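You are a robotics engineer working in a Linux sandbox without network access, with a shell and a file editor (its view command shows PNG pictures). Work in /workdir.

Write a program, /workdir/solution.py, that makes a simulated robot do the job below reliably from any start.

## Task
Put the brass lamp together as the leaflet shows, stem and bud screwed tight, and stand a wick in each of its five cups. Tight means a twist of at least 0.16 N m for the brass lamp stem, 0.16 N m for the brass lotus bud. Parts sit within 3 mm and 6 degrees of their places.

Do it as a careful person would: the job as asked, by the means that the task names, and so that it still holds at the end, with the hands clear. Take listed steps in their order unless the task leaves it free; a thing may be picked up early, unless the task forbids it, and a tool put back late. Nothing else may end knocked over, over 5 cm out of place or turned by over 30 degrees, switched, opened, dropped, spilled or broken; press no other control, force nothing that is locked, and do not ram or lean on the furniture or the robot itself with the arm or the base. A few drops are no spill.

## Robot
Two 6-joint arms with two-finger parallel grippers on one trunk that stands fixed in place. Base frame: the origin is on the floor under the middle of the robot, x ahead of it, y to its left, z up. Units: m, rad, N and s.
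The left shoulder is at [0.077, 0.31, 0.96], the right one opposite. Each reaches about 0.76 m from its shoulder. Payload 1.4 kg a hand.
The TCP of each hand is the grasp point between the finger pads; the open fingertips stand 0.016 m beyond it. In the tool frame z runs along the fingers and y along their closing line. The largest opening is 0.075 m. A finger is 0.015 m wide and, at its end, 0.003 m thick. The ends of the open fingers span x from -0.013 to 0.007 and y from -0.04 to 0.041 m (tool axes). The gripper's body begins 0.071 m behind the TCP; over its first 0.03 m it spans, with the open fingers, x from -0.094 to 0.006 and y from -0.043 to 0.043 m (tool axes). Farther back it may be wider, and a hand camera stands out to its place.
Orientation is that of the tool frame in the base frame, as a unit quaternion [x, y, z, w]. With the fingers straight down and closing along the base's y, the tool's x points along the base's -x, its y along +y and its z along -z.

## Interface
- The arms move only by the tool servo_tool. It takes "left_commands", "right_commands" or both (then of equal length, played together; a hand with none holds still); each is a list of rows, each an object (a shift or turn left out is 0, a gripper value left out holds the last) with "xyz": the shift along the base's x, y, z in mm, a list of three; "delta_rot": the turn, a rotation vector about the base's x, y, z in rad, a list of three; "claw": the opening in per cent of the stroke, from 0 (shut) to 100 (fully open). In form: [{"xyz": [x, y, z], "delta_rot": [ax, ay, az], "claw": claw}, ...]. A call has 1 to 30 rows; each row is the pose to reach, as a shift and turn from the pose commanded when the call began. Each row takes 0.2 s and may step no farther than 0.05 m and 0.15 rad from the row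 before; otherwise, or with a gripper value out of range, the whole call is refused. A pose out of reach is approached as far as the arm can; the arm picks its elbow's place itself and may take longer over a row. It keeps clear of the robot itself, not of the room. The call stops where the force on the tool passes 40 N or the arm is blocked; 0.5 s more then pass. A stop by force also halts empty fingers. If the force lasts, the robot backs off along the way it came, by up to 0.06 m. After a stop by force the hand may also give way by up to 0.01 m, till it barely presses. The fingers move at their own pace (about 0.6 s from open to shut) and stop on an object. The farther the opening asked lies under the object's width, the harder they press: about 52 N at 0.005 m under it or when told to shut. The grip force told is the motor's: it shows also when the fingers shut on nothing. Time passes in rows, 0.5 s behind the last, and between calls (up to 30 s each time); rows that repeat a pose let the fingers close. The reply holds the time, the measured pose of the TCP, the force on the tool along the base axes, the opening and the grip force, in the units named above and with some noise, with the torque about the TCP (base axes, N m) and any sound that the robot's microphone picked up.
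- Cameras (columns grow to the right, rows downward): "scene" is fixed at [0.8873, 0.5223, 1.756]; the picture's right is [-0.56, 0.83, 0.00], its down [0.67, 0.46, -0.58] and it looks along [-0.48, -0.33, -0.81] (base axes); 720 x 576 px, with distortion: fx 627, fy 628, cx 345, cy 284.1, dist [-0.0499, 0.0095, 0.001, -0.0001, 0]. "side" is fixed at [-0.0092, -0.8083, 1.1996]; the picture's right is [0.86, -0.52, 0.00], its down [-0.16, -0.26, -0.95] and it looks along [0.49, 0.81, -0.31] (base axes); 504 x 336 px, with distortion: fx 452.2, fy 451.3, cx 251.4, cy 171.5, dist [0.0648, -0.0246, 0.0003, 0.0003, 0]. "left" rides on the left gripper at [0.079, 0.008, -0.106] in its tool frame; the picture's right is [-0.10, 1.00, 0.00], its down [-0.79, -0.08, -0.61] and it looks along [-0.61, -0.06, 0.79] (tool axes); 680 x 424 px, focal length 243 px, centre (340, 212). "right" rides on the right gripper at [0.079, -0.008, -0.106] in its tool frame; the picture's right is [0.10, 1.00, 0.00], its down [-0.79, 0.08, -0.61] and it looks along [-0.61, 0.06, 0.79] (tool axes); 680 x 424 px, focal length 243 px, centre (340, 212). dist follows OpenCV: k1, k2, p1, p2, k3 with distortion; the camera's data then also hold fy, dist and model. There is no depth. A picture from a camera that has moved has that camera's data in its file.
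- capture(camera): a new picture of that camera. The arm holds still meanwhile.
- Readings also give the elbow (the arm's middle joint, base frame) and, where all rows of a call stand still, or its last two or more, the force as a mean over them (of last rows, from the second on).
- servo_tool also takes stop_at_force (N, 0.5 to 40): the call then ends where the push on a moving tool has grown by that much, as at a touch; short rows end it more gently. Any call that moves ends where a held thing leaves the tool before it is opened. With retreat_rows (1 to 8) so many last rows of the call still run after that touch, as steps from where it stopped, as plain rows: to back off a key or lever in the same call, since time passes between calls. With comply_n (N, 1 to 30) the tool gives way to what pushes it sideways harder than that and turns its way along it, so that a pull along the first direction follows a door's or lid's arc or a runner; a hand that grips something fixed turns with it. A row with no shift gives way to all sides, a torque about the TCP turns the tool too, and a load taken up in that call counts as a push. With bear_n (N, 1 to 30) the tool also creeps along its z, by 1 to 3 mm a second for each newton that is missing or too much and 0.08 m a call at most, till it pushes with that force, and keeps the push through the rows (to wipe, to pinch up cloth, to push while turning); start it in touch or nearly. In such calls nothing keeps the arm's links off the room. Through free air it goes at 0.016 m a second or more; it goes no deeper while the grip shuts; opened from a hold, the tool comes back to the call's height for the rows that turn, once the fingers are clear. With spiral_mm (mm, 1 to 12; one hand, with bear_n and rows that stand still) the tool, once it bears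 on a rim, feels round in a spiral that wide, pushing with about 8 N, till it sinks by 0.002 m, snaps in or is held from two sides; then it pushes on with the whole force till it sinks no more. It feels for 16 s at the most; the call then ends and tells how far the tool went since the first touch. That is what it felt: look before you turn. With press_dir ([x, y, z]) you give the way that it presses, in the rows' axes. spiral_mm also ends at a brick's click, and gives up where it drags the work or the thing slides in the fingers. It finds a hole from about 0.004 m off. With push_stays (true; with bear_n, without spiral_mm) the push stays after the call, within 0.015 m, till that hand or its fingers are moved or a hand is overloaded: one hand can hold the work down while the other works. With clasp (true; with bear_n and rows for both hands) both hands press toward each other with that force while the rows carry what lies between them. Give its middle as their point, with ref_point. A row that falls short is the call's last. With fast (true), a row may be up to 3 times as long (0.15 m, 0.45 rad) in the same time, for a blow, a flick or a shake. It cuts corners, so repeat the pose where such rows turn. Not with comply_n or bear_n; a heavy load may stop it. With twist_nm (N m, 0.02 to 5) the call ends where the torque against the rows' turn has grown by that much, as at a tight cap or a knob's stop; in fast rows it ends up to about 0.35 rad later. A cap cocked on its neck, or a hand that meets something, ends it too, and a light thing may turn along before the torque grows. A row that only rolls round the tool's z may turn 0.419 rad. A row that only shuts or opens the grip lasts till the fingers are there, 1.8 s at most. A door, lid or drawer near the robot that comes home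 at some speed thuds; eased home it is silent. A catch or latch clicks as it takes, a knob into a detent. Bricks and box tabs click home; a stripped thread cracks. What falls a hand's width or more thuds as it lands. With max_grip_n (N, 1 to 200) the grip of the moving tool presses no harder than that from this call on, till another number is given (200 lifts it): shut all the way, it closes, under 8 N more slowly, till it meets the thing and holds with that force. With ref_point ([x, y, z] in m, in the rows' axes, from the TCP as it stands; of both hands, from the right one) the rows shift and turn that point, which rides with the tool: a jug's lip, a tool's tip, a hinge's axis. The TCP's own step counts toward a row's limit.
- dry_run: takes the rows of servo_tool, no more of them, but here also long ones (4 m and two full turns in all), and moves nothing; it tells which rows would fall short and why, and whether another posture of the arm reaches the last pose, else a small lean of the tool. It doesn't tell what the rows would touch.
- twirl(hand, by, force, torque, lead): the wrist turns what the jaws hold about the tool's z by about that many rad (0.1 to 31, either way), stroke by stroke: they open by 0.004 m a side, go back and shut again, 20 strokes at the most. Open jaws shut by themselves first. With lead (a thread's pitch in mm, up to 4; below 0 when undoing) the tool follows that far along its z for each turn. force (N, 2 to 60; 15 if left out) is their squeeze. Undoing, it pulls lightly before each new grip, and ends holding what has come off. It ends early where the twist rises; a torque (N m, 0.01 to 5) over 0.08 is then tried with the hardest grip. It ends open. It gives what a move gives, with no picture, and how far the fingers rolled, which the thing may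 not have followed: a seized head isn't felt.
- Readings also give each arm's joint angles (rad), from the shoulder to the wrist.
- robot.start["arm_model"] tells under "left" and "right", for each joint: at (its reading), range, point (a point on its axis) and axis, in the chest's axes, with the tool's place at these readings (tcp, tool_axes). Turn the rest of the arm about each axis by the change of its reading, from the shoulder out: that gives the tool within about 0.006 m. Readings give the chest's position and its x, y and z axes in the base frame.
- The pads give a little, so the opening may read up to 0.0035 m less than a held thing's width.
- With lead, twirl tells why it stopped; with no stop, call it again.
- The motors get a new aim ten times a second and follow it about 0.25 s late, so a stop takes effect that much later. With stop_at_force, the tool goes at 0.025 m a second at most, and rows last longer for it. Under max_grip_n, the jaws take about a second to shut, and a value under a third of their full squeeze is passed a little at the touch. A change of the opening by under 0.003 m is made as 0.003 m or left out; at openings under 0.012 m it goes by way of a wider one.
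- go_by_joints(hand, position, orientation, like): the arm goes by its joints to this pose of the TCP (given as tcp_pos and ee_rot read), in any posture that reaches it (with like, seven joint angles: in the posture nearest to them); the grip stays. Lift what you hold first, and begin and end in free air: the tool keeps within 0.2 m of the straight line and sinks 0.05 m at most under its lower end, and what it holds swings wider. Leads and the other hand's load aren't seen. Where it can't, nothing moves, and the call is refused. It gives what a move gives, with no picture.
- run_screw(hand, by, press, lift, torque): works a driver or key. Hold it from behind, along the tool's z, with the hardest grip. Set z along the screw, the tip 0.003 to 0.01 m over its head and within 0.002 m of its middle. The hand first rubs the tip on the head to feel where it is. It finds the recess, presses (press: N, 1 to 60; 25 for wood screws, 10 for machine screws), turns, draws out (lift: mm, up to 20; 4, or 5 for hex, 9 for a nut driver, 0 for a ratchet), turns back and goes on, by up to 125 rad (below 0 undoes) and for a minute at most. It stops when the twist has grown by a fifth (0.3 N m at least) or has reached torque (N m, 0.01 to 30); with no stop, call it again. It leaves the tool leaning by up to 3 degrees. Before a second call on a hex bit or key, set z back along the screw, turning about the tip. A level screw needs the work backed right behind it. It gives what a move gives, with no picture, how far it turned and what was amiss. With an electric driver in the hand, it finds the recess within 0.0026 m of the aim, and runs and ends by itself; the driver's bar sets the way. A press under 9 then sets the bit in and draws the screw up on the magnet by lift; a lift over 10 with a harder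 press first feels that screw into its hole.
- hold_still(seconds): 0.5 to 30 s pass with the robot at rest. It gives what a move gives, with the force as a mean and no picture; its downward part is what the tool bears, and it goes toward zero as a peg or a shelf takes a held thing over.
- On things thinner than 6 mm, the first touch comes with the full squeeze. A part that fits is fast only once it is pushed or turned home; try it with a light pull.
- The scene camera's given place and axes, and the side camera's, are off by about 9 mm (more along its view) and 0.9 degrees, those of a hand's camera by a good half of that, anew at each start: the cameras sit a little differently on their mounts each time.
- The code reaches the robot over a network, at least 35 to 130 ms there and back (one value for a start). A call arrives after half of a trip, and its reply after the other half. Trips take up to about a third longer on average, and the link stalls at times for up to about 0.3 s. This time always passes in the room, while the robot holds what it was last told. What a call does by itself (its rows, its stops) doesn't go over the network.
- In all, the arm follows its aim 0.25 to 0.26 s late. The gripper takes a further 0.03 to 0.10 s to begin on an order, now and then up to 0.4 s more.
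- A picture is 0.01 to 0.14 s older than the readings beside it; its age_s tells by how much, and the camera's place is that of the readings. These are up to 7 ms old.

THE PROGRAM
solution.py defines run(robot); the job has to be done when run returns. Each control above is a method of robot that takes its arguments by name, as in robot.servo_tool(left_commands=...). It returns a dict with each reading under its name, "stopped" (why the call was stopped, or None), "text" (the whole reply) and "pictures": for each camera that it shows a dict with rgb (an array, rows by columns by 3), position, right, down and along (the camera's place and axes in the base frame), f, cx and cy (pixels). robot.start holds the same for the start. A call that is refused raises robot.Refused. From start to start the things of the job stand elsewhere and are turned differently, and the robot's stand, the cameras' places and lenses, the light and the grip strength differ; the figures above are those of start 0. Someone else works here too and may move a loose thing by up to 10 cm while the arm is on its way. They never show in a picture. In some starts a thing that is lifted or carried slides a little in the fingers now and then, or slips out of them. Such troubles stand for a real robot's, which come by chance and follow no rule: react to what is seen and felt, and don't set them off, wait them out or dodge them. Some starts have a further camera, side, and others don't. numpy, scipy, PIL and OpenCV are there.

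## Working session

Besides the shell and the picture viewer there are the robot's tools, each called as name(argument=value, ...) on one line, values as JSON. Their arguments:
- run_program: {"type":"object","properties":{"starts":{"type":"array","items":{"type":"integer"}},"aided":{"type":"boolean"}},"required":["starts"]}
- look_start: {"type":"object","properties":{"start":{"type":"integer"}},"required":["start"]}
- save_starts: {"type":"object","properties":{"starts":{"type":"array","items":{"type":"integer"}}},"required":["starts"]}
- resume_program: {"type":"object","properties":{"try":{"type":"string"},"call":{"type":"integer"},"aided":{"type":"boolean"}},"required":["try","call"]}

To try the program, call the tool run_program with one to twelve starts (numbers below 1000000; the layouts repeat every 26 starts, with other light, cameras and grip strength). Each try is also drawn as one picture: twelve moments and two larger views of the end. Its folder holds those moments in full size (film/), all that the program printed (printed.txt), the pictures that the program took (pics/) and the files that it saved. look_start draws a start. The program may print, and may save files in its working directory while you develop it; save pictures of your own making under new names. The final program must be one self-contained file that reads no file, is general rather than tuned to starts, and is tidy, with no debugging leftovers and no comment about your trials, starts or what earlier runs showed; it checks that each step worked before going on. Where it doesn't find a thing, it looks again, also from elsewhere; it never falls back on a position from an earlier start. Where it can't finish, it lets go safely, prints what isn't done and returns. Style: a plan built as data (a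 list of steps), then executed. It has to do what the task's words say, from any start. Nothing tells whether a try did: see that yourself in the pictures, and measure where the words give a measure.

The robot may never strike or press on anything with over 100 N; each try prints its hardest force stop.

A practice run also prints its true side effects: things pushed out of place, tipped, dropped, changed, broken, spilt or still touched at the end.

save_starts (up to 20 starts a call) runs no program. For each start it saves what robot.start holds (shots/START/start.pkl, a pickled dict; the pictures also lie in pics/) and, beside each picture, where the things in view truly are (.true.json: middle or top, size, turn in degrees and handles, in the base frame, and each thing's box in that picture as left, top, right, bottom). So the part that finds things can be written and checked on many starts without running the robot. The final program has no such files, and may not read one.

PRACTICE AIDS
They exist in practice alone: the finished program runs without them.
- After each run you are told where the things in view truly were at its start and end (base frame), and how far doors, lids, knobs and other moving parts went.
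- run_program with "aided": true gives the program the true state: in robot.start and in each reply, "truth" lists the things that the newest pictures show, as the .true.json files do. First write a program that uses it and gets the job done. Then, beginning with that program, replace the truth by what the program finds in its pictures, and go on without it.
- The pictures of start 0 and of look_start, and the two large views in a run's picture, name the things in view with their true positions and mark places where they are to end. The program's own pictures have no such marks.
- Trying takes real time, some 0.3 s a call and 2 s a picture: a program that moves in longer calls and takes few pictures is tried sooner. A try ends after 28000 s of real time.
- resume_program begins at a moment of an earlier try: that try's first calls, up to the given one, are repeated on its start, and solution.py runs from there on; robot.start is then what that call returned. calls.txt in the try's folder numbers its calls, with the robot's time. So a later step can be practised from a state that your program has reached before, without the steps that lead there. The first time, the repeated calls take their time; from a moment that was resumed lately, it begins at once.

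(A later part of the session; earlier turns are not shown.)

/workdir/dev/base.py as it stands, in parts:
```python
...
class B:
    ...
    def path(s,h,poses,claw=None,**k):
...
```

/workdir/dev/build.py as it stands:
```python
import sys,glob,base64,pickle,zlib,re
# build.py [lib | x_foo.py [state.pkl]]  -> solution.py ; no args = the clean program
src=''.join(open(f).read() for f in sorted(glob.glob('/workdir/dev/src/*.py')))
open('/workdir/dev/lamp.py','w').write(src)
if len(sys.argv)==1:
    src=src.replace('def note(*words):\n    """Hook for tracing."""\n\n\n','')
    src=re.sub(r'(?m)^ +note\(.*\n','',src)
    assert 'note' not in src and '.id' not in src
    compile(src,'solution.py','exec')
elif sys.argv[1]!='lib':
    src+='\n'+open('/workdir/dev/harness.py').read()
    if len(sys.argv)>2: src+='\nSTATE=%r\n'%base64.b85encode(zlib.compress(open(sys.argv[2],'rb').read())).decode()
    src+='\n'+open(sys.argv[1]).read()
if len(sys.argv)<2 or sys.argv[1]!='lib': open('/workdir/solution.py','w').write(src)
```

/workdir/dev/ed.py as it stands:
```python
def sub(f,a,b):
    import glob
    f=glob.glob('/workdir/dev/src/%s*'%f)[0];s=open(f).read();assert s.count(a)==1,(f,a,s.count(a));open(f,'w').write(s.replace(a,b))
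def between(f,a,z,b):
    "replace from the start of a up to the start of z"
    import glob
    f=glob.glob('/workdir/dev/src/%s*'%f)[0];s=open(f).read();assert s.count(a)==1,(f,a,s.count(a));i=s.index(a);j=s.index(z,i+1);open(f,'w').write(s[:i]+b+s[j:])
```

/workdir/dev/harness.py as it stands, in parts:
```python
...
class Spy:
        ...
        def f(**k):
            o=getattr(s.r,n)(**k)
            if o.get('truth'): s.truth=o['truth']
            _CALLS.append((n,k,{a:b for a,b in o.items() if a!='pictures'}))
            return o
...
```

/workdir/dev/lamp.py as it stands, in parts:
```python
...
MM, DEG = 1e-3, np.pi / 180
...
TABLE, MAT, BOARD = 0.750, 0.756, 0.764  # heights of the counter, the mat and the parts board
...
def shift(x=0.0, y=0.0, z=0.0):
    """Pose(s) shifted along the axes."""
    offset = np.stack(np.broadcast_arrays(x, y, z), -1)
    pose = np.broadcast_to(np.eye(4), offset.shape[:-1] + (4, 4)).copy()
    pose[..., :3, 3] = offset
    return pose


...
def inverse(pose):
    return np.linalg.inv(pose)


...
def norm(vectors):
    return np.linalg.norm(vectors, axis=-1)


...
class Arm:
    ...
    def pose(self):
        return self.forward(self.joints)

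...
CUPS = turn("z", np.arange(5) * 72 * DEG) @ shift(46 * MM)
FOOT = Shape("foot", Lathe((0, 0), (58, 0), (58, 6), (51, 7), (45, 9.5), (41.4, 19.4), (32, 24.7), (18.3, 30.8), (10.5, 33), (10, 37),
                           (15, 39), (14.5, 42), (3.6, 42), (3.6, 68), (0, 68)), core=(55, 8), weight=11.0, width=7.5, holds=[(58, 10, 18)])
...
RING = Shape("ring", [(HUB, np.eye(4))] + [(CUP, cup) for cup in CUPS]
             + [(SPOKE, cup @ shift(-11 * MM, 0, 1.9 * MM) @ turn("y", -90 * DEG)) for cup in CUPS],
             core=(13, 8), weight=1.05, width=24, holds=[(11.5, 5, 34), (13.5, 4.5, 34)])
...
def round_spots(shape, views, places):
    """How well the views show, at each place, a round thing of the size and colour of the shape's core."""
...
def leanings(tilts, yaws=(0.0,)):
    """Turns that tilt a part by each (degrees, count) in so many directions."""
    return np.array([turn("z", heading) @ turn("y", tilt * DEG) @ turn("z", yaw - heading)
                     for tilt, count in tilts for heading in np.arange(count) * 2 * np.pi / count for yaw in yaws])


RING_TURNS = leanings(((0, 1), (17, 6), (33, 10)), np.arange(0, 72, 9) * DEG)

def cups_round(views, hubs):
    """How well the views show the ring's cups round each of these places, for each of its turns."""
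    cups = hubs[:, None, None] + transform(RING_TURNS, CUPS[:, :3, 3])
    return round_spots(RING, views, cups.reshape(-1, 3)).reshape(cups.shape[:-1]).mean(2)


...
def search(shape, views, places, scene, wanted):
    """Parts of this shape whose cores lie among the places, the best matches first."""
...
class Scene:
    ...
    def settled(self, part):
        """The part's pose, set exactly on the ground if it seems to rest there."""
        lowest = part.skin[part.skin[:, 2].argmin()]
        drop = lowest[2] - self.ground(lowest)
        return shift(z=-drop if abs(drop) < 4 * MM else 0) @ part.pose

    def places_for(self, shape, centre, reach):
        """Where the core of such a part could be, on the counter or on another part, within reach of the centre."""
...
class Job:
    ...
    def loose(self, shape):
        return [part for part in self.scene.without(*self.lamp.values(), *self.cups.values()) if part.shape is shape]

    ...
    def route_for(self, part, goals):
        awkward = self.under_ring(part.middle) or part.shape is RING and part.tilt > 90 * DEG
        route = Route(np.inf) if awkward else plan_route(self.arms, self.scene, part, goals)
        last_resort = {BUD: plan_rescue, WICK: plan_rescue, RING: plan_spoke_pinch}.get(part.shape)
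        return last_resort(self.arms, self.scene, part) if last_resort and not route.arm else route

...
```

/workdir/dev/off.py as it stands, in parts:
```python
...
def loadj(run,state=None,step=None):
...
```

```bash
cd /workdir/runs; for s in 51 133 148 139 143 130; do echo "== $s"; sed -n '/INJECT/,$p' 031_start$s/out.txt | grep -v -E '\] (move|approach|thread|held|lamp|stud|ring) ' | cut -c1-200 | head -60; done
```

```text
== 51
[210] INJECT ring [0.4766 0.2648 0.9893] tilt 40
[212] TROUBLE put the ring on the stem test drop of the ring
[220] spot ring [0.4716 0.2784 0.805 ] 0.38 0.37 1 0.85
[220] spot ring [0.5666 0.2884 0.7715] 0.36 0.60 25 0.62
[220] spot ring [0.5403 0.3174 0.78  ] 0.35 0.62 31 0.61
[220] spot ring [0.4591 0.2809 0.8075] 0.33 0.30 1 0.75
[220] spot ring [0.5416 0.2709 0.7825] 0.33 0.59 36 0.35
[220] spot ring [0.5516 0.3234 0.7765] 0.32 0.63 39 0.58
[220] spot ring [0.5541 0.2884 0.774 ] 0.31 0.62 162 0.51
[220] spot ring [0.5428 0.2874 0.7825] 0.30 0.52 30 0.52
[220] spot ring [0.4791 0.2359 0.8025] 0.30 0.43 2 0.51
[220] seek ring [0.4891 0.2784 0.7999] []
[224] spot ring [0.4541 0.1734 0.7565] 0.44 0.19 1 0.36
[224] spot ring [0.4716 0.2783 0.805 ] 0.40 0.33 2 0.85
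[224] spot ring [0.5491 0.3509 0.769 ] 0.39 0.32 1 0.57
[224] spot ring [0.4666 0.2458 0.8075] 0.39 0.34 0 0.70
[224] spot ring [0.5366 0.3409 0.7765] 0.37 0.54 21 0.56
[224] spot ring [0.4603 0.2774 0.81  ] 0.35 0.27 2 0.76
[224] spot ring [0.5303 0.3224 0.7825] 0.35 0.60 150 0.61
[224] spot ring [0.5441 0.2883 0.7825] 0.34 0.66 179 0.45
[224] spot ring [0.5591 0.2884 0.7765] 0.33 0.51 15 0.43
[224] seek ring [0.4741 0.2609 0.7575] []
[228] spot ring [0.4532 0.1744 0.7565] 0.47 0.18 0 0.32
[228] spot ring [0.4882 0.1344 0.7665] 0.38 0.32 33 0.34
[228] spot ring [0.4478 0.2799 0.8075] 0.36 0.23 1 0.73
[228] spot ring [0.4632 0.3133 0.8025] 0.34 0.29 0 0.57
[228] spot ring [0.4678 0.2449 0.81  ] 0.34 0.30 1 0.71
[228] spot ring [0.4532 0.1219 0.759 ] 0.31 0.94 12 0.90
[228] seek ring [0.5157 0.2144 0.7575] [(array([0.442 , 0.1301, 0.7695]), np.float64(0.94))]
[232] refind ring [ 0.  -0.3 -0.   2.4  2.1 -2.2] tilt 12 match 0.88 colour 0.81 [74, 75]
[232] route ring left 0.7 [ 0.166 -0.198 -0.966 -0.002  0.002  0.025] 34 
[234] refind ring [-0.3  0.7  1.4 -2.6 -1.6  0.6] tilt 12 match 0.90 colour 0.86 [74, 75, 76]
[236] gripped ring 22.2 [-0.2  0.4  0.8  2.7 -1.6  4.7]
[254] seat ring [-0. -0.  0.] tilt 0.2 match 0.89 [81, 82]
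[254] checkpoint s6
[254] DONE t=None
== 133
[236] INJECT ring [0.4288 0.0829 0.957 ] tilt 30
[238] TROUBLE put the ring on the stem test drop of the ring
[249] spot ring [0.4172 0.058  0.785 ] 0.37 0.32 33 0.89
[249] spot ring [0.4572 0.073  0.785 ] 0.36 0.56 165 0.93
[249] spot ring [0.4697 0.103  0.8   ] 0.35 0.45 35 0.90
[249] spot ring [0.4447 0.0355 0.8075] 0.32 0.24 1 0.62
[249] spot ring [0.421  0.067  0.8075] 0.32 0.24 1 0.89
[249] spot ring [0.4022 0.1005 0.8125] 0.31 0.24 32 0.82
[249] spot ring [0.411 0.057 0.8  ] 0.30 0.20 0 0.81
[249] spot ring [0.5347 0.098  0.7615] 0.29 0.33 0 0.63
[249] spot ring [0.4922 0.0755 0.769 ] 0.29 0.51 54 0.96
[249] seek ring [0.4397 0.0705 0.7985] []
[253] spot ring [0.4022 0.1024 0.8125] 0.41 0.21 34 0.69
[253] spot ring [0.4019 0.1049 0.7665] 0.38 0.24 17 0.55
[253] spot ring [0.456 0.077 0.785] 0.35 0.35 29 0.91
[253] spot ring [0.4135 0.067  0.815 ] 0.35 0.26 32 0.82
[253] spot ring [0.466  0.1045 0.785 ] 0.35 0.33 19 0.58
[253] spot ring [0.4135 0.0295 0.815 ] 0.35 0.22 18 0.59
[253] spot ring [0.4235 0.0295 0.8075] 0.34 0.21 31 0.57
[253] spot ring [0.4235 0.0649 0.8075] 0.33 0.27 1 0.89
[253] spot ring [0.4235 0.117  0.8025] 0.33 0.23 33 0.61
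[253] seek ring [0.4269 0.0849 0.7575] []
[258] spot ring [0.4035 0.102  0.81  ] 0.36 0.24 32 0.71
[258] spot ring [0.4014 0.104  0.774 ] 0.33 0.21 31 0.48
[258] spot ring [0.441 0.122 0.79 ] 0.33 0.29 32 0.65
[258] spot ring [0.4314 0.1129 0.785 ] 0.32 0.25 31 0.59
[258] spot ring [0.4064 0.0645 0.8   ] 0.31 0.25 1 0.79
[258] spot ring [0.4689 0.1045 0.785 ] 0.31 0.33 18 0.60
[258] spot ring [0.4114 0.0304 0.815 ] 0.30 0.18 33 0.57
[258] spot ring [0.4285 0.1145 0.8   ] 0.30 0.28 32 0.62
[258] spot ring [0.4139 0.1104 0.8075] 0.29 0.27 34 0.63
[258] seek ring [0.4564 0.054  0.7575] []
[262] spot ring [0.4036 0.1064 0.8125] 0.35 0.24 19 0.68
[262] spot ring [0.4011 0.1039 0.774 ] 0.33 0.26 31 0.59
[262] spot ring [0.3936 0.1464 0.7875] 0.32 0.50 40 0.51
[262] spot ring [0.4236 0.1164 0.8025] 0.32 0.25 32 0.71
[262] spot ring [0.4311 0.1139 0.785 ] 0.32 0.26 15 0.53
[262] spot ring [0.441  0.1214 0.79  ] 0.30 0.24 17 0.63
[262] spot ring [0.4135 0.1114 0.8075] 0.29 0.29 16 0.70
[262] spot ring [0.4685 0.1064 0.785 ] 0.29 0.24 34 0.57
[262] spot ring [0.4336 0.1614 0.8025] 0.28 0.22 32 0.25
[262] seek ring [0.4586 0.1839 0.7575] []
[266] spot ring [0.3922 0.1479 0.7875] 0.38 0.50 41 0.62
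[266] spot ring [0.4222 0.1154 0.8075] 0.36 0.27 33 0.75
[266] spot ring [0.361  0.1145 0.795 ] 0.32 0.24 16 0.47
[266] spot ring [0.4247 0.0279 0.805 ] 0.32 0.25 33 0.56
[266] spot ring [0.411  0.1095 0.815 ] 0.30 0.22 16 0.66
[266] spot ring [0.3539 0.1562 0.764 ] 0.29 0.18 0 0.19
[266] spot ring [0.3935 0.0845 0.8025] 0.29 0.25 18 0.74
[266] spot ring [0.4039 0.1037 0.7765] 0.29 0.32 33 0.60
[266] spot ring [0.4247 0.0779 0.8125] 0.28 0.30 35 0.78
[266] seek ring [0.3264 0.0562 0.7575] []
[270] spot ring [0.3935 0.1487 0.7875] 0.59 0.87 40 0.82
[270] seek ring [0.3287 0.1862 0.7575] [(array([0.3943, 0.1475, 0.7868]), np.float64(0.87))]
[278] refind ring [-0.6  0.4  0.7 -3.7  0.5 -1.7] tilt 40 match 0.91 colour 0.91 [86, 87]
[278] route ring right 2.1 [ 0.621  0.74  -0.259 -0.006 -0.008  0.02 ] 34 
[280] refind ring [-0.1  0.3  1.3  1.1  0.6  0.4] tilt 40 match 0.88 colour 0.85 [86, 87, 88]
[282] gripped ring 22.1 [ 0.1  0.2  0.1 -2.3  1.7  0.3]
[300] seat ring [0. 0. 0.] tilt 0.1 match 0.86 [93, 94]
[300] checkpoint s6
== 148
[217] INJECT ring [0.4669 0.0503 0.9462] tilt 21
[219] TROUBLE put the ring on the stem test drop of the ring
[227] spot ring [0.4501 0.0958 0.82  ] 0.29 0.23 34 0.80
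[227] spot ring [0.466  0.0786 0.85  ] 0.27 0.23 32 0.60
[227] spot ring [0.3926 0.1258 0.7875] 0.26 0.27 7 0.58
[227] spot ring [0.4201 0.0869 0.785 ] 0.26 0.34 34 0.80
[227] spot ring [0.4301 0.0633 0.79  ] 0.26 0.25 32 0.53
[227] spot ring [0.3951 0.137  0.764 ] 0.26 0.25 0 0.63
[227] spot ring [0.4351 0.0658 0.8025] 0.26 0.21 30 0.64
[227] spot ring [0.3926 0.1194 0.8025] 0.26 0.21 17 0.59
[227] spot ring [0.436  0.1061 0.8675] 0.26 0.23 37 0.57
[227] seek ring [0.4676 0.047  0.7575] []
[231] spot ring [0.3798 0.082  0.785 ] 0.40 0.83 41 0.79
[231] seek ring [0.4623 0.1045 0.7989] [(array([0.3778, 0.0799, 0.7864]), np.float64(0.83))]
[235] refind ring [-1.1  0.5  1.8  5.3 -7.6  4.4] tilt 41 match 0.94 colour 0.94 [72, 73]
[235] route ring left 0.7 [-0.    -0.259 -0.966 -0.     0.003  0.025] 34 
[236] TROUBLE put the ring on the stem the arm was stopped: row 9 (row 9: the arm would meet the robot's body; short by 0.004 m and 0.052 rad)
[250] refind ring [ 0.2  0.2  2.2 -2.7 10.3 -5.4] tilt 40 match 0.93 colour 0.94 [74, 75]
[250] route ring left 1.5 [-0.224  0.129 -0.966  0.003 -0.001  0.025] 34 
[252] refind ring [ 1.2 -0.5  0.4 -0.5 -0.4  0.2] tilt 40 match 0.88 colour 0.81 [74, 75, 76]
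[256] gripped ring 23.0 [ 0.8 -0.5  0.3  1.8  1.  -3.2]
[275] seat ring [-0.  0.  0.] tilt 0.3 match 0.90 [81, 82]
[275] checkpoint s6
[275] DONE t=None
== 139
[206] INJECT ring [0.5094 0.0208 0.9173] tilt 41
[208] TROUBLE put the ring on the stem test drop of the ring
[216] spot ring [0.5311 0.1178 0.785 ] 0.40 0.35 37 0.60
[216] spot ring [0.5561 0.0178 0.7925] 0.38 0.39 36 0.59
[216] spot ring [ 0.5286 -0.0217  0.754 ] 0.38 0.28 0 0.47
[216] spot ring [0.5711 0.0583 0.764 ] 0.36 0.34 0 0.45
[216] spot ring [0.5163 0.0449 0.8175] 0.36 0.38 35 0.65
[216] spot ring [0.5661 0.0458 0.7715] 0.35 0.31 33 0.58
[216] spot ring [0.4688 0.0574 0.82  ] 0.35 0.37 30 0.73
[216] spot ring [0.5338 0.0599 0.8075] 0.35 0.36 17 0.66
[216] spot ring [0.5336 0.0608 0.769 ] 0.33 0.40 39 0.64
[216] seek ring [0.5136 0.0183 0.7575] []
[220] spot ring [ 0.5227 -0.027   0.764 ] 0.47 0.24 1 0.47
[220] spot ring [0.5502 0.0128 0.7975] 0.41 0.30 29 0.45
[220] spot ring [0.5127 0.0403 0.8225] 0.39 0.38 33 0.72
[220] spot ring [ 0.5277 -0.0195  0.754 ] 0.39 0.24 0 0.44
[220] spot ring [0.5188 0.0474 0.815 ] 0.37 0.33 34 0.70
[220] spot ring [0.5327 0.0528 0.81  ] 0.35 0.34 36 0.62
[220] spot ring [0.5388 0.0674 0.8075] 0.33 0.33 34 0.54
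[220] spot ring [ 0.4702 -0.0095  0.7615] 0.33 0.23 0 0.41
[220] spot ring [0.4552 0.0803 0.805 ] 0.33 0.27 2 0.61
[220] seek ring [0.5002 0.048  0.7575] []
[227] spot ring [0.5057 0.0085 0.7875] 0.54 0.87 46 0.87
[227] seek ring [0.4977 0.091  0.7994] [(array([0.5021, 0.0072, 0.7893]), np.float64(0.87))]
[231] refind ring [ 2.   0.4  0.8 -5.6  0.4 -2.4] tilt 45 match 0.94 colour 0.92 [73, 74]
[231] route ring left 1.6 [ 0.242 -0.664 -0.707 -0.003  0.008  0.022] 34 
[233] refind ring [0.3 1.2 1.2 1.3 2.7 2.4] tilt 45 match 0.93 colour 0.89 [73, 74, 75]
[236] gripped ring 23.1 [ 1.4 -1.7 -0.7 -3.3 -0.1 -1. ]
[254] seat ring [-0. -0.  0.] tilt 0.1 match 0.93 [80, 81]
[254] checkpoint s6
[254] DONE t=None
== 143
[200] INJECT ring [0.463  0.0684 0.9351] tilt 13
[202] TROUBLE put the ring on the stem test drop of the ring
[210] spot ring [0.4952 0.0633 0.7615] 0.23 0.25 0 0.58
[210] spot ring [0.4777 0.1047 0.815 ] 0.23 0.28 35 0.52
[210] spot ring [0.4602 0.1388 0.7875] 0.23 0.25 17 0.65
[210] spot ring [0.5052 0.1283 0.769 ] 0.22 0.24 33 0.46
[210] spot ring [0.4852 0.1089 0.8025] 0.22 0.24 34 0.61
[210] spot ring [0.4702 0.1558 0.764 ] 0.22 0.14 0 0.57
[210] spot ring [0.4677 0.1133 0.7715] 0.21 0.35 6 0.78
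[210] spot ring [0.4377 0.1539 0.78  ] 0.21 0.14 35 0.91
[210] spot ring [0.4877 0.0633 0.7715] 0.21 0.29 38 0.50
[210] seek ring [0.4652 0.0683 0.7575] []
[214] spot ring [0.3741 0.1189 0.81  ] 0.33 0.24 33 0.82
[214] spot ring [0.3954 0.1238 0.7825] 0.29 0.32 32 0.86
[214] spot ring [0.4104 0.1013 0.835 ] 0.28 0.24 2 0.70
[214] spot ring [0.4004 0.1238 0.8225] 0.28 0.23 34 0.85
[214] spot ring [0.3854 0.1513 0.835 ] 0.26 0.17 16 0.67
[214] spot ring [0.4204 0.0938 0.805 ] 0.26 0.26 0 0.82
[214] spot ring [0.4066 0.1464 0.835 ] 0.26 0.22 20 0.63
[214] spot ring [0.3816 0.1439 0.8475] 0.25 0.25 34 0.65
[214] spot ring [0.4016 0.1239 0.855 ] 0.24 0.28 3 0.76
[214] seek ring [0.4529 0.1238 0.7575] []
[218] spot ring [0.4129 0.1023 0.835 ] 0.26 0.23 35 0.68
[218] spot ring [0.4216 0.0989 0.825 ] 0.25 0.28 33 0.81
[218] spot ring [0.4541 0.1239 0.8225] 0.25 0.28 33 0.58
[218] spot ring [0.4354 0.1673 0.8025] 0.25 0.13 29 0.54
[218] spot ring [0.4354 0.1723 0.79  ] 0.25 0.13 19 0.40
[218] spot ring [0.3766 0.1189 0.8075] 0.25 0.19 32 0.67
[218] spot ring [0.4654 0.0898 0.8325] 0.24 0.30 31 0.46
[218] spot ring [0.4579 0.1498 0.8025] 0.24 0.15 0 0.54
[218] spot ring [0.3916 0.1214 0.8275] 0.24 0.18 33 0.79
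[218] seek ring [0.4229 0.1248 0.8   ] []
[222] spot ring [0.4622 0.0888 0.835 ] 0.23 0.30 32 0.51
[222] spot ring [0.4266 0.0639 0.815 ] 0.23 0.24 33 0.50
[222] spot ring [0.4222 0.0922 0.8075] 0.23 0.27 0 0.77
[222] spot ring [0.4541 0.0914 0.78  ] 0.22 0.33 17 0.74
[222] spot ring [0.4197 0.0839 0.7765] 0.22 0.32 30 0.66
[222] spot ring [0.3922 0.0888 0.7875] 0.21 0.19 34 0.52
[222] spot ring [0.3941 0.0889 0.8025] 0.21 0.21 33 0.60
[222] spot ring [0.4141 0.0939 0.8225] 0.21 0.29 32 0.79
[222] spot ring [0.4947 0.0664 0.764 ] 0.20 0.25 0 0.56
[222] seek ring [ 0.4472 -0.0061  0.7715] []
[227] spot ring [0.4928 0.0731 0.764 ] 0.19 0.27 1 0.56
[227] spot ring [0.5078 0.0931 0.7975] 0.18 0.31 15 0.36
[227] spot ring [0.4828 0.0681 0.7765] 0.18 0.29 33 0.55
[227] spot ring [0.5003 0.0856 0.81  ] 0.17 0.30 18 0.31
[227] spot ring [0.4953 0.1106 0.78  ] 0.16 0.27 16 0.44
[227] spot ring [0.4953 0.1606 0.769 ] 0.16 0.15 32 0.32
[227] spot ring [0.5003 0.1081 0.769 ] 0.16 0.26 19 0.48
[227] spot ring [0.4903 0.1456 0.78  ] 0.15 0.22 15 0.38
[227] spot ring [0.4878 0.1314 0.8075] 0.14 0.27 15 0.47
[227] seek ring [0.5828 0.1181 0.7635] []
[231] spot ring [0.4971 0.0732 0.7615] 0.20 0.26 0 0.49
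[231] spot ring [0.4771 0.0738 0.7875] 0.18 0.30 33 0.68
[231] spot ring [0.4846 0.0657 0.774 ] 0.17 0.27 35 0.56
[231] spot ring [0.5021 0.0872 0.8075] 0.16 0.31 32 0.32
[231] spot ring [0.4946 0.0607 0.7615] 0.15 0.23 0 0.51
[231] spot ring [0.4846 0.0782 0.7715] 0.14 0.29 36 0.64
[231] spot ring [0.5071 0.0863 0.795 ] 0.14 0.29 33 0.38
[231] spot ring [0.4996 0.0797 0.7875] 0.13 0.26 17 0.25
== 130
[272] INJECT ring [0.5295 0.13   0.9384] tilt 46
[274] TROUBLE put the ring on the stem test drop of the ring
[282] spot ring [0.5113 0.0262 0.78  ] 0.43 0.95 174 0.96
[282] seek ring [0.5306 0.1262 0.7575] [(array([0.5154, 0.0196, 0.7728]), np.float64(0.95))]
[289] refind ring [-1.8 -0.4  0.4  2.3  4.5 -0.6] tilt 174 match 0.93 colour 0.95 [85, 86]
[289] route ring right 1.7 [ 0.701  0.509  0.5   -0.023 -0.017 -0.005] 17 rescue
[291] refind ring [ 0.5 -0.3 -0.6 -1.   0.5 -0.1] tilt 174 match 0.90 colour 0.92 [85, 86, 87]
[295] gripped ring 7.0 [ 1.7 -0.2  0.8  0.8 -3.9 -1.1]
[307] spot ring [ 0.5125 -0.0255  0.7715] 0.76 0.91 0 0.89
[307] seek ring [ 0.505  -0.003   0.7715] [(array([ 0.5116, -0.0252,  0.7728]), np.float64(0.91))]
[314] refind ring [ 0.2  1.5 -0.8 -1.7 -1.  -3.6] tilt 0 match 0.91 colour 0.95 [90, 91]
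[314] route ring left 0.7 [ 0.25  -0.433 -0.866 -0.003  0.005  0.023] 34 
[316] refind ring [-0.  -0.8 -0.7 -2.6  1.5  0. ] tilt 0 match 0.92 colour 0.94 [90, 91, 92]
[319] gripped ring 22.6 [ 0.8 -1.2  0.5 -3.2 -4.7  2.3]
[337] seat ring [ 0.  0. -0.] tilt 0.3 match 0.92 [97, 98]
[337] checkpoint s6
[337] DONE t=None
```

```bash
cd /workdir/dev; export OMP_NUM_THREADS=1 OPENBLAS_NUM_THREADS=1; cat off.py | head -60; cat > /tmp/t143.py <<'E'
import sys; sys.path.insert(0,'/workdir/dev')
from off import *
L,job,V=loadj('031_start143',step=5)
V=[v for v in V if v.call>200]
for v in V[:10]:
    print(v.id,v.call,v.eye,[ (t['centre'],t.get('tilt'),t.get('size')) for t in v.truth or [] if 'ring' in t['name']])
ims=[np.asarray(v.rgb) if hasattr(v,'rgb') else None for v in V[:6]]
print([k for k in V[0].__dict__])
E
python /tmp/t143.py
```

```text
# offline helpers: rebuild arms and views from a run's log
import sys,pickle,glob,json,time
sys.path.insert(0,'/workdir/dev')
import lamp
from lamp import *
np.set_printoptions(precision=3,suppress=True,linewidth=200)
class Fake:
    def __init__(s,start): s.start=start
def load(run,calibrated=False):
    L=pickle.load(open(f'/workdir/runs/{run}/log.pkl','rb'))
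    st=dict(L['start']);st['pictures']=L['cams']
    rob=Fake(st);arms={h:Arm(rob,h) for h in('left','right')}
    V=[]
    for i,d in enumerate(L['views']):
        a=arms[d['hand']]
        v=View(a,dict(d['pic'],rgb=cv2.imdecode(d['png'],1)));v.reading=d['reading'];v.width=d['width'];v.id=i;v.call=d['call'];V.append(v)
        if calibrated: a.offset=d['offset'].copy();a.mount=d['mount'].copy()
    return L,arms,V
def save(name,rgb): cv2.imwrite(f'/workdir/v/{name}.png',np.ascontiguousarray(rgb[...,::-1] if rgb.ndim==3 else rgb))
def tile(ims,cols):
    h=max(i.shape[0] for i in ims);w=max(i.shape[1] for i in ims)
    ims=[cv2.copyMakeBorder(i if i.ndim==3 else np.dstack([i]*3),0,h-i.shape[0]+2,0,w-i.shape[1]+2,0) for i in ims]
    while len(ims)%cols: ims.append(np.zeros_like(ims[0]))
    return np.vstack([np.hstack(ims[i:i+cols]) for i in range(0,len(ims),cols)])
def truth(n):
    out=[];on=False
    for l in open('/workdir/layouts.txt'):
        if l.startswith('=='): on=int(l.split()[1])==n%26
        elif on:
            nm=l[3:26].strip();c=eval(l[l.index('('):l.index(')')+1]);r=l[l.index(')')+1:]
            r=r[r.index(']')+1:].split() if ']' in r else ['0','0']
            out.append((nm,np.array(c),float(r[0]),float(r[1])))
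    return out
import os
RUNS=['006_start4','006_start6']+sorted(os.path.basename(r) for r in glob.glob('/workdir/runs/007*'))
def num(run): return int(run.split('start')[1])
def loadc(run):
    L,arms,V=load(run);c=pickle.load(open(f'/workdir/dev/cal_{run}.pkl','rb'))
    for h,a in arms.items(): a.offset,a.mount=c[0][h]
    for v,t in zip(V,c[1]): v.tweak=t
    for v in V: v.update()
    return L,arms,V
SH={s.name:s for s in(FOOT,DISH,STEM,RING,BUD,WICK)}
def true_parts(n):
    out=[]
    for nm,c,yaw,tilt in truth(n):
        for k,s in SH.items():
            if k in nm and 'switch' not in nm:
                out.append(Part(s,shift(*c)@turn('z',yaw*DEG)@turn('x',tilt*DEG)@shift(*-s.middle)))
    return out
def draw(part,v,others=(),size=220,pad=1.25):
    pts,px,out,wo,_=visible_outline(part,v,others);c=v.project(part.middle)
    R=max(abs(v.project(transform(part.pose,part.shape.skin))-c).max()*pad,8);s=size/2/R
    im=cv2.warpAffine(v.rgb,np.array([[s,0,size/2-s*c[0]],[0,s,size/2-s*c[1]]]),(size,size),flags=cv2.INTER_CUBIC)
    for p in px: cv2.circle(im,tuple(np.int32(((p-c)*s+size/2)*16)),14,(0,0,255),-1,cv2.LINE_AA,4)
    cv2.putText(im,'%d %.2f'%(getattr(v,'id',0),part.match),(2,12),0,.4,(255,0,0));return im
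def hz():
    src=open('/workdir/dev/harness.py').read();src=src[src.index('_POINTS={}'):];g=vars(lamp);g['Spy']=Fake;g['pickle']=pickle;exec(src,g);return g['freeze'],g['thaw']
def loadr(run,state):
    L=pickle.load(open(f'/workdir/runs/{run}/log.pkl','rb'));S=hz()[1](open(state,'rb').read(),None);arms=S[0];V=[]
58 208 [0.405 0.144 0.965] [([0.474, 0.064, 0.796], 59, [0.114, 0.111, 0.016])]
59 210 [0.382 0.028 0.968] [([0.474, 0.064, 0.796], 59, [0.114, 0.111, 0.016])]
60 212 [0.383 0.117 1.003] [([0.474, 0.064, 0.796], 59, [0.114, 0.111, 0.016])]
61 214 [0.259 0.111 0.95 ] [([0.474, 0.064, 0.796], 59, [0.114, 0.111, 0.016])]
62 216 [0.31  0.152 0.975] [([0.474, 0.064, 0.796], 59, [0.114, 0.111, 0.016])]
63 218 [0.428 0.167 1.008] [([0.474, 0.064, 0.796], 59, [0.114, 0.111, 0.016])]
64 220 [0.44  0.088 0.976] [([0.474, 0.064, 0.796], 59, [0.114, 0.111, 0.016])]
65 222 [0.274 0.022 0.927] [([0.474, 0.064, 0.796], 59, [0.114, 0.111, 0.016])]
66 224 [0.531 0.15  0.987] [([0.474, 0.064, 0.796], 59, [0.114, 0.111, 0.016])]
67 227 [0.419 0.017 0.904] [([0.474, 0.064, 0.796], 59, [0.114, 0.111, 0.016])]
['arm', 'rgb', 'width', 'lens', 'reading', 'tweak', 'held', 'slip', 'anchor', 'joints', 'tool', 'camera', 'eye', 'matrix', 'load', 'id', 'call', 'truth']
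```

View /workdir/runs/031_start143/film.png

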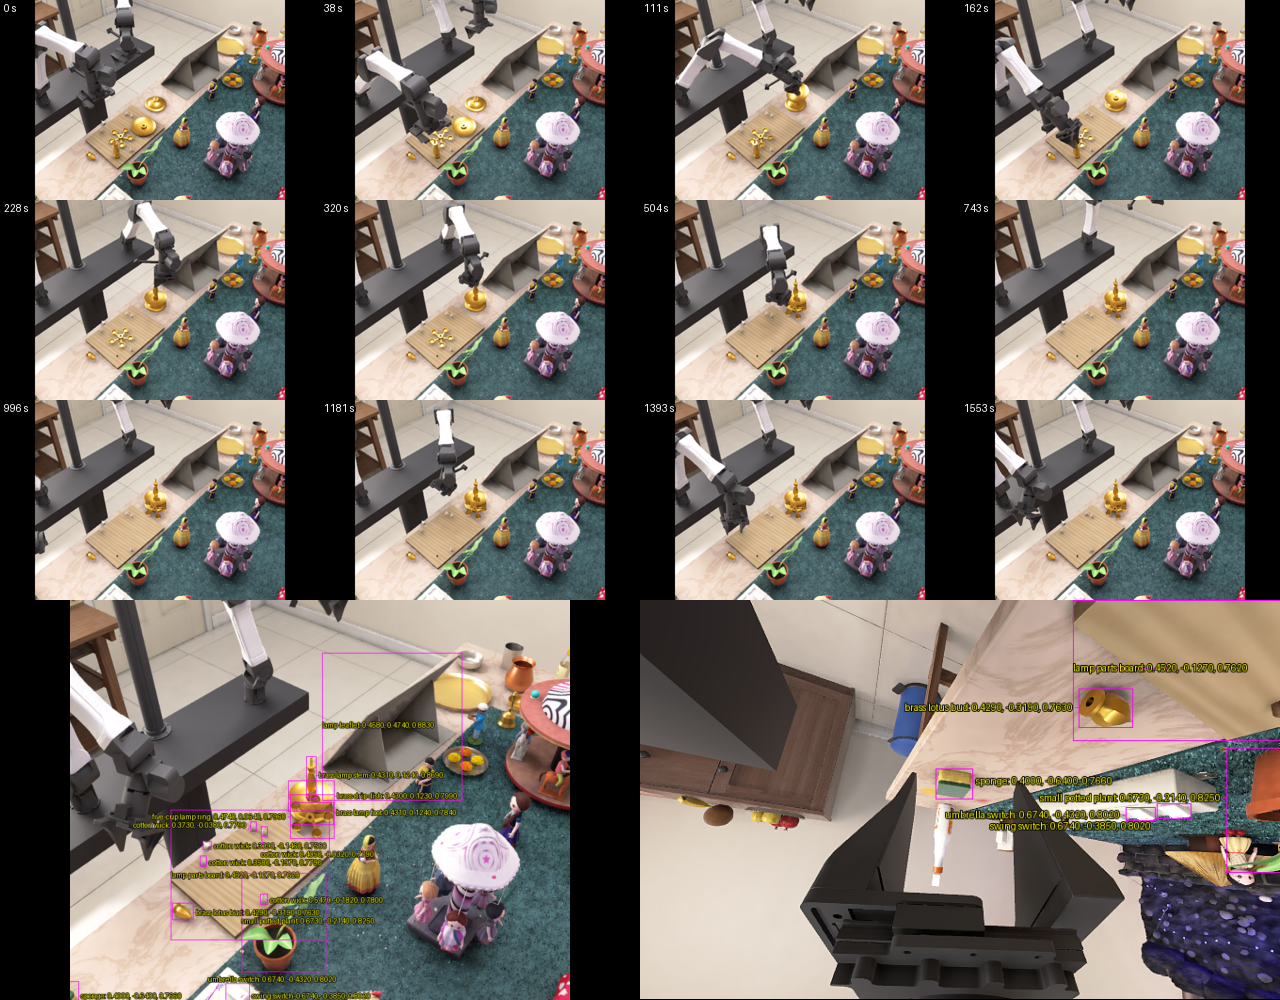

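```bash
cd /workdir/dev; export OMP_NUM_THREADS=1 OPENBLAS_NUM_THREADS=1; python - <<'E'
from ed import *
sub('50','RING_TURNS = leanings(((0, 1), (17, 6), (33, 10)), np.arange(0, 72, 9) * DEG)','RING_TURNS = leanings(((0, 1), (17, 6), (33, 10), (47, 14), (61, 16)), np.arange(0, 72, 9) * DEG)')
sub('50','''    return round_spots(RING, views, cups.reshape(-1, 3)).reshape(cups.shape[:-1]).mean(2)
''','''    shown, lowest = np.zeros(cups.shape[:2]), cups[..., 2].min(2)
    able = (lowest > TABLE) & ((lowest < BOARD + 20 * MM) | (RING_TURNS[:, 2, 2] > 0.8))  # leaning steeply, it has a cup on the ground
    shown[able] = round_spots(RING, views, cups[able].reshape(-1, 3)).reshape(-1, len(CUPS)).mean(1)
    return shown
''')
E
python build.py lib; grep -n "RING = \|CUPS = " -A3 src/40_shapes.py
cat > /tmp/lean.py <<'E'
import sys; sys.path.insert(0,'/workdir/dev')
from off import *
import lamp,re
for run in sys.argv[1:]:
    L,job,V=loadj(run,step=5);sc=job.scene
    n=next(int(m[1]) for l in open(f'/workdir/runs/{run}/out.txt') if (m:=re.match(r'\[(\d+)\] INJECT ring',l)))
    V=[v for v in V if v.call>n];t=next(t for v in V for t in v.truth or [] if 'ring' in t['name']);c=np.array(t['centre'])
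    for p in job.loose(RING): sc.parts.remove(p)
    for k in (2,4,6,8,10,12):
        t0=time.time();f=search(RING,V[max(k-8,0):k],sc.places_for(RING,c+(.02,-.03,0),.1),sc,1)
        print(run,k,t['tilt'],[('%.0fmm t%.0f m%.2f'%(norm(p.middle-c)*1e3,p.tilt/DEG,p.match)) for p in f],'%.0fs'%(time.time()-t0),flush=True)
        if f: break
    if not f: continue
    r=f[0];sc.parts.append(r);r.pose=sc.settled(r);t0=time.time();R=job.route_for(r,[job.lamp[FOOT].pose@shift(z=.155)])
    print('  route',R.cost,R.arm and R.arm.name,R.arm and (inverse(r.pose)@R.take)[:3].T[[0,2,3]].ravel(),'%.0fs'%(time.time()-t0))
E
(python /tmp/lean.py 031_start143 031_start51 031_start130 > /tmp/a.txt 2>&1 &  python /tmp/lean.py 031_start133 031_start148 031_start139 > /tmp/b.txt 2>&1; wait); cat /tmp/a.txt /tmp/b.txt
```

```text
85:CUPS = turn("z", np.arange(5) * 72 * DEG) @ shift(46 * MM)
86-FOOT = Shape("foot", Lathe((0, 0), (58, 0), (58, 6), (51, 7), (45, 9.5), (41.4, 19.4), (32, 24.7), (18.3, 30.8), (10.5, 33), (10, 37),
87-                           (15, 39), (14.5, 42), (3.6, 42), (3.6, 68), (0, 68)), core=(55, 8), weight=11.0, width=7.5, holds=[(58, 10, 18)])
88-DISH = Shape("dish", Lathe((5, 0), (45.3, 0), (53.4, 5.7), (59.9, 9.6), (59.3, 11.3), (52, 7.5), (44, 3), (13, 3), (12.2, 14), (5, 14), (5, 0)),
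--
96:RING = Shape("ring", [(HUB, np.eye(4))] + [(CUP, cup) for cup in CUPS]
97-             + [(SPOKE, cup @ shift(-11 * MM, 0, 1.9 * MM) @ turn("y", -90 * DEG)) for cup in CUPS],
98-             core=(13, 8), weight=1.05, width=24, holds=[(11.5, 5, 34), (13.5, 4.5, 34)])
99-BUD = Shape("bud", Lathe((0, 0), (11.9, 0), (11.9, 4), (7.8, 8), (11.9, 13.3), (13.6, 18.5), (13.8, 27), (10.5, 35.6), (4.8, 44.4), (0, 53.2)),
031_start143 2 59 [] 11s
031_start143 4 59 [] 20s
031_start143 6 59 ['7mm t60 m0.89'] 16s
  route 1.527022828570658 right [-0.123  0.696 -0.707  0.123 -0.696 -0.707 -0.001  0.008  0.022] 1s
031_start51 2 12 ['11mm t13 m0.55'] 8s
  route 0.6954449401610521 left [-0.33   0.908 -0.259  0.089 -0.243 -0.966 -0.001  0.003  0.025] 1s
031_start130 2 174 ['9mm t174 m0.94'] 4s
  route 1.763746339440285 right [-0.405 -0.294  0.866  0.701  0.509  0.5   -0.023 -0.017 -0.005] 0s
031_start133 2 55 [] 12s
031_start133 4 55 [] 21s
031_start133 6 55 [] 29s
031_start133 8 55 [] 35s
031_start133 10 55 [] 32s
031_start133 12 55 ['91mm t40 m0.87'] 14s
  route 2.1153843569355835 right [-0.166 -0.198 -0.966  0.621  0.74  -0.259 -0.006 -0.008  0.02 ] 0s
031_start148 2 41 [] 9s
031_start148 4 41 ['5mm t41 m0.85'] 9s
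  route 0.7247528621752558 left [ 0.     0.966 -0.259  0.    -0.259 -0.966 -0.     0.003  0.025] 1s
031_start139 2 45 [] 13s
031_start139 4 45 [] 26s
031_start139 6 45 ['6mm t46 m0.86'] 17s
  route 1.6263568395922732 left [-0.242  0.664 -0.707  0.242 -0.664 -0.707 -0.003  0.008  0.022] 1s
```

```bash
cd /workdir/dev; export OMP_NUM_THREADS=1 OPENBLAS_NUM_THREADS=1; cat surv.py; ls ../runs | grep -E '^0(2[0-9]|3)' | tr '\n' ' '
```

```text
# replay the surveys of logged runs and compare with the truth
import sys,pickle,os
import lamp
from lamp import *
from off import true_parts,num
for run in sys.argv[1:]:
    f='/tmp/short_%s.pkl'%run
    if not os.path.exists(f):
        L=pickle.load(open(f'/workdir/runs/{run}/log.pkl','rb'));L['views']=L['views'][:17];L['calls']=L['calls'][:36];pickle.dump(L,open(f,'wb'))
    L=pickle.load(open(f,'rb'))
    class R:
        Refused=KeyError
        def __init__(s): s.start=dict(L['start'],pictures=L['cams']);s.i=0;s.v=0
        def servo_tool(s,**k): s.i+=1;return L['calls'][s.i-1][2]
        def capture(s,camera):
            s.i+=1;s.v+=1;d=L['views'][s.v-1];return dict(pictures={camera:dict(d['pic'],rgb=cv2.imdecode(d['png'],1))})
    job=Job(R());job.survey();T=true_parts(num(run));o=[]
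    for p in job.scene.parts: o.append('%s %.0f/%.2f'%(p.shape.name[0],min(norm(p.middle-t.middle) for t in T if t.shape is p.shape)*1e3,p.match))
    print(run,len(o),' '.join(o),flush=True)
020_start9 021_start9 022_start9 023_start1 023_start12 023_start14 023_start2 023_start20 023_start3 023_start4 023_start5 023_start8 023_start9 024_start1 024_start19 024_start22 024_start3 024_start35 024_start4 024_start40 024_start5 025_start3 025_start59 025_start65 025_start70 025_start73 026_start4 026_start54 026_start57 026_start61 026_start62 026_start63 026_start69 026_start72 026_start74 026_start75 027_start102 027_start78 027_start79 027_start83 027_start84 027_start86 027_start90 027_start92 027_start93 027_start94 028_start104 028_start105 028_start110 028_start112 028_start116 028_start118 028_start119 028_start120 028_start123 028_start128 029_start4 030_start130 030_start133 030_start139 030_start143 030_start148 030_start51 031_start130 031_start133 031_start139 031_start143 031_start148 031_start51 
```

```bash
cd /workdir/dev; export OMP_NUM_THREADS=1 OPENBLAS_NUM_THREADS=1; ls /tmp/short_*.pkl | wc -l; R=($(ls /tmp/short_*.pkl | sed 's/.*short_//; s/.pkl//')); n=${#R[@]}; (timeout 330 python surv.py ${R[@]:0:$((n/2))} > /tmp/a.txt 2>&1 & timeout 330 python surv.py ${R[@]:$((n/2))} > /tmp/b.txt 2>&1; wait); cat /tmp/a.txt /tmp/b.txt
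```

```text
40
023_start1 10 f 3/0.92 d 5/0.97 r 4/0.89 s 7/0.89 b 6/0.96 w 6/0.95 w 5/0.90 w 5/0.89 w 6/0.83 w 5/0.81
023_start12 10 f 8/0.93 d 6/0.93 r 2/0.92 s 5/0.94 b 5/0.97 w 5/0.94 w 5/0.93 w 5/0.93 w 5/0.88 w 6/0.82
023_start14 10 f 4/0.94 d 4/0.90 r 1/0.94 s 5/0.95 b 5/0.96 w 5/0.95 w 5/0.91 w 5/0.90 w 5/0.87 w 5/0.77
023_start2 10 f 6/0.93 d 4/0.94 r 4/0.86 s 5/0.92 b 5/0.98 w 5/0.93 w 5/0.91 w 4/0.87 w 4/0.84 w 5/0.79
023_start4 10 f 6/0.91 d 6/0.96 r 3/0.86 s 5/0.95 b 6/0.88 w 6/0.91 w 6/0.91 w 5/0.88 w 6/0.87 w 7/0.86
023_start5 10 f 9/0.93 d 8/0.93 r 12/0.91 s 9/0.92 b 8/0.95 w 8/0.95 w 7/0.94 w 7/0.93 w 7/0.91 w 8/0.89
025_start73 10 f 2/0.93 d 2/0.97 r 4/0.96 s 3/0.94 b 4/0.94 w 2/0.92 w 3/0.88 w 3/0.87 w 3/0.87 w 4/0.78
026_start4 10 f 7/0.92 d 6/0.96 r 3/0.87 s 5/0.95 b 6/0.88 w 6/0.93 w 6/0.93 w 5/0.88 w 7/0.87 w 6/0.85
026_start54 10 f 6/0.92 d 4/0.94 r 3/0.90 s 5/0.90 b 5/0.97 w 5/0.92 w 5/0.92 w 4/0.90 w 4/0.81 w 5/0.81
026_start61 10 f 5/0.92 d 8/0.95 r 7/0.94 s 9/0.96 b 7/0.97 w 8/0.89 w 8/0.88 w 10/0.86 w 8/0.85 w 9/0.83
026_start62 10 f 6/0.92 d 5/0.97 r 7/0.93 s 6/0.95 b 5/0.95 w 4/0.91 w 4/0.87 w 6/0.86 w 4/0.86 w 7/0.76
026_start63 10 f 13/0.93 d 11/0.93 r 15/0.87 s 10/0.96 b 10/0.97 w 10/0.96 w 10/0.93 w 11/0.92 w 10/0.91 w 10/0.91
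```

```bash
cd /workdir/dev; python build.py; cp -r src src_bak13; cp ../solution.py solution_032.py; wc ../solution.py; grep -n -i -E 'note|debug|start [0-9]|open\(|pickle|truth' ../solution.py; python - <<'E'
import ast
src=open('/workdir/solution.py').read();t=ast.parse(src)
names=[n.id for n in ast.walk(t) if isinstance(n,ast.Name) and isinstance(n.ctx,ast.Load)]+[n.attr for n in ast.walk(t) if isinstance(n,ast.Attribute) and isinstance(n.ctx,ast.Load)]
defs=[n.name for n in ast.walk(t) if isinstance(n,(ast.FunctionDef,ast.ClassDef))]+[n.id for n in ast.walk(t) if isinstance(n,ast.Name) and isinstance(n.ctx,ast.Store)]
print('unused',{d for d in defs if d not in names})
import builtins
args=[a.arg for n in ast.walk(t) if isinstance(n,ast.arguments) for a in n.args+n.kwonlyargs+[x for x in (n.vararg,n.kwarg) if x]]
imps=[(a.asname or a.name) for n in ast.walk(t) if isinstance(n,(ast.Import,ast.ImportFrom)) for a in n.names]+[n.name for n in ast.walk(t) if isinstance(n,ast.ExceptHandler)]
print('undefined',{n.id for n in ast.walk(t) if isinstance(n,ast.Name)}-set(defs)-set(args)-set(imps)-set(dir(builtins)))
E
```

```text
  2036  13977 110033 ../solution.py
unused {'__init__', '_', 'effort'}
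undefined set()
```

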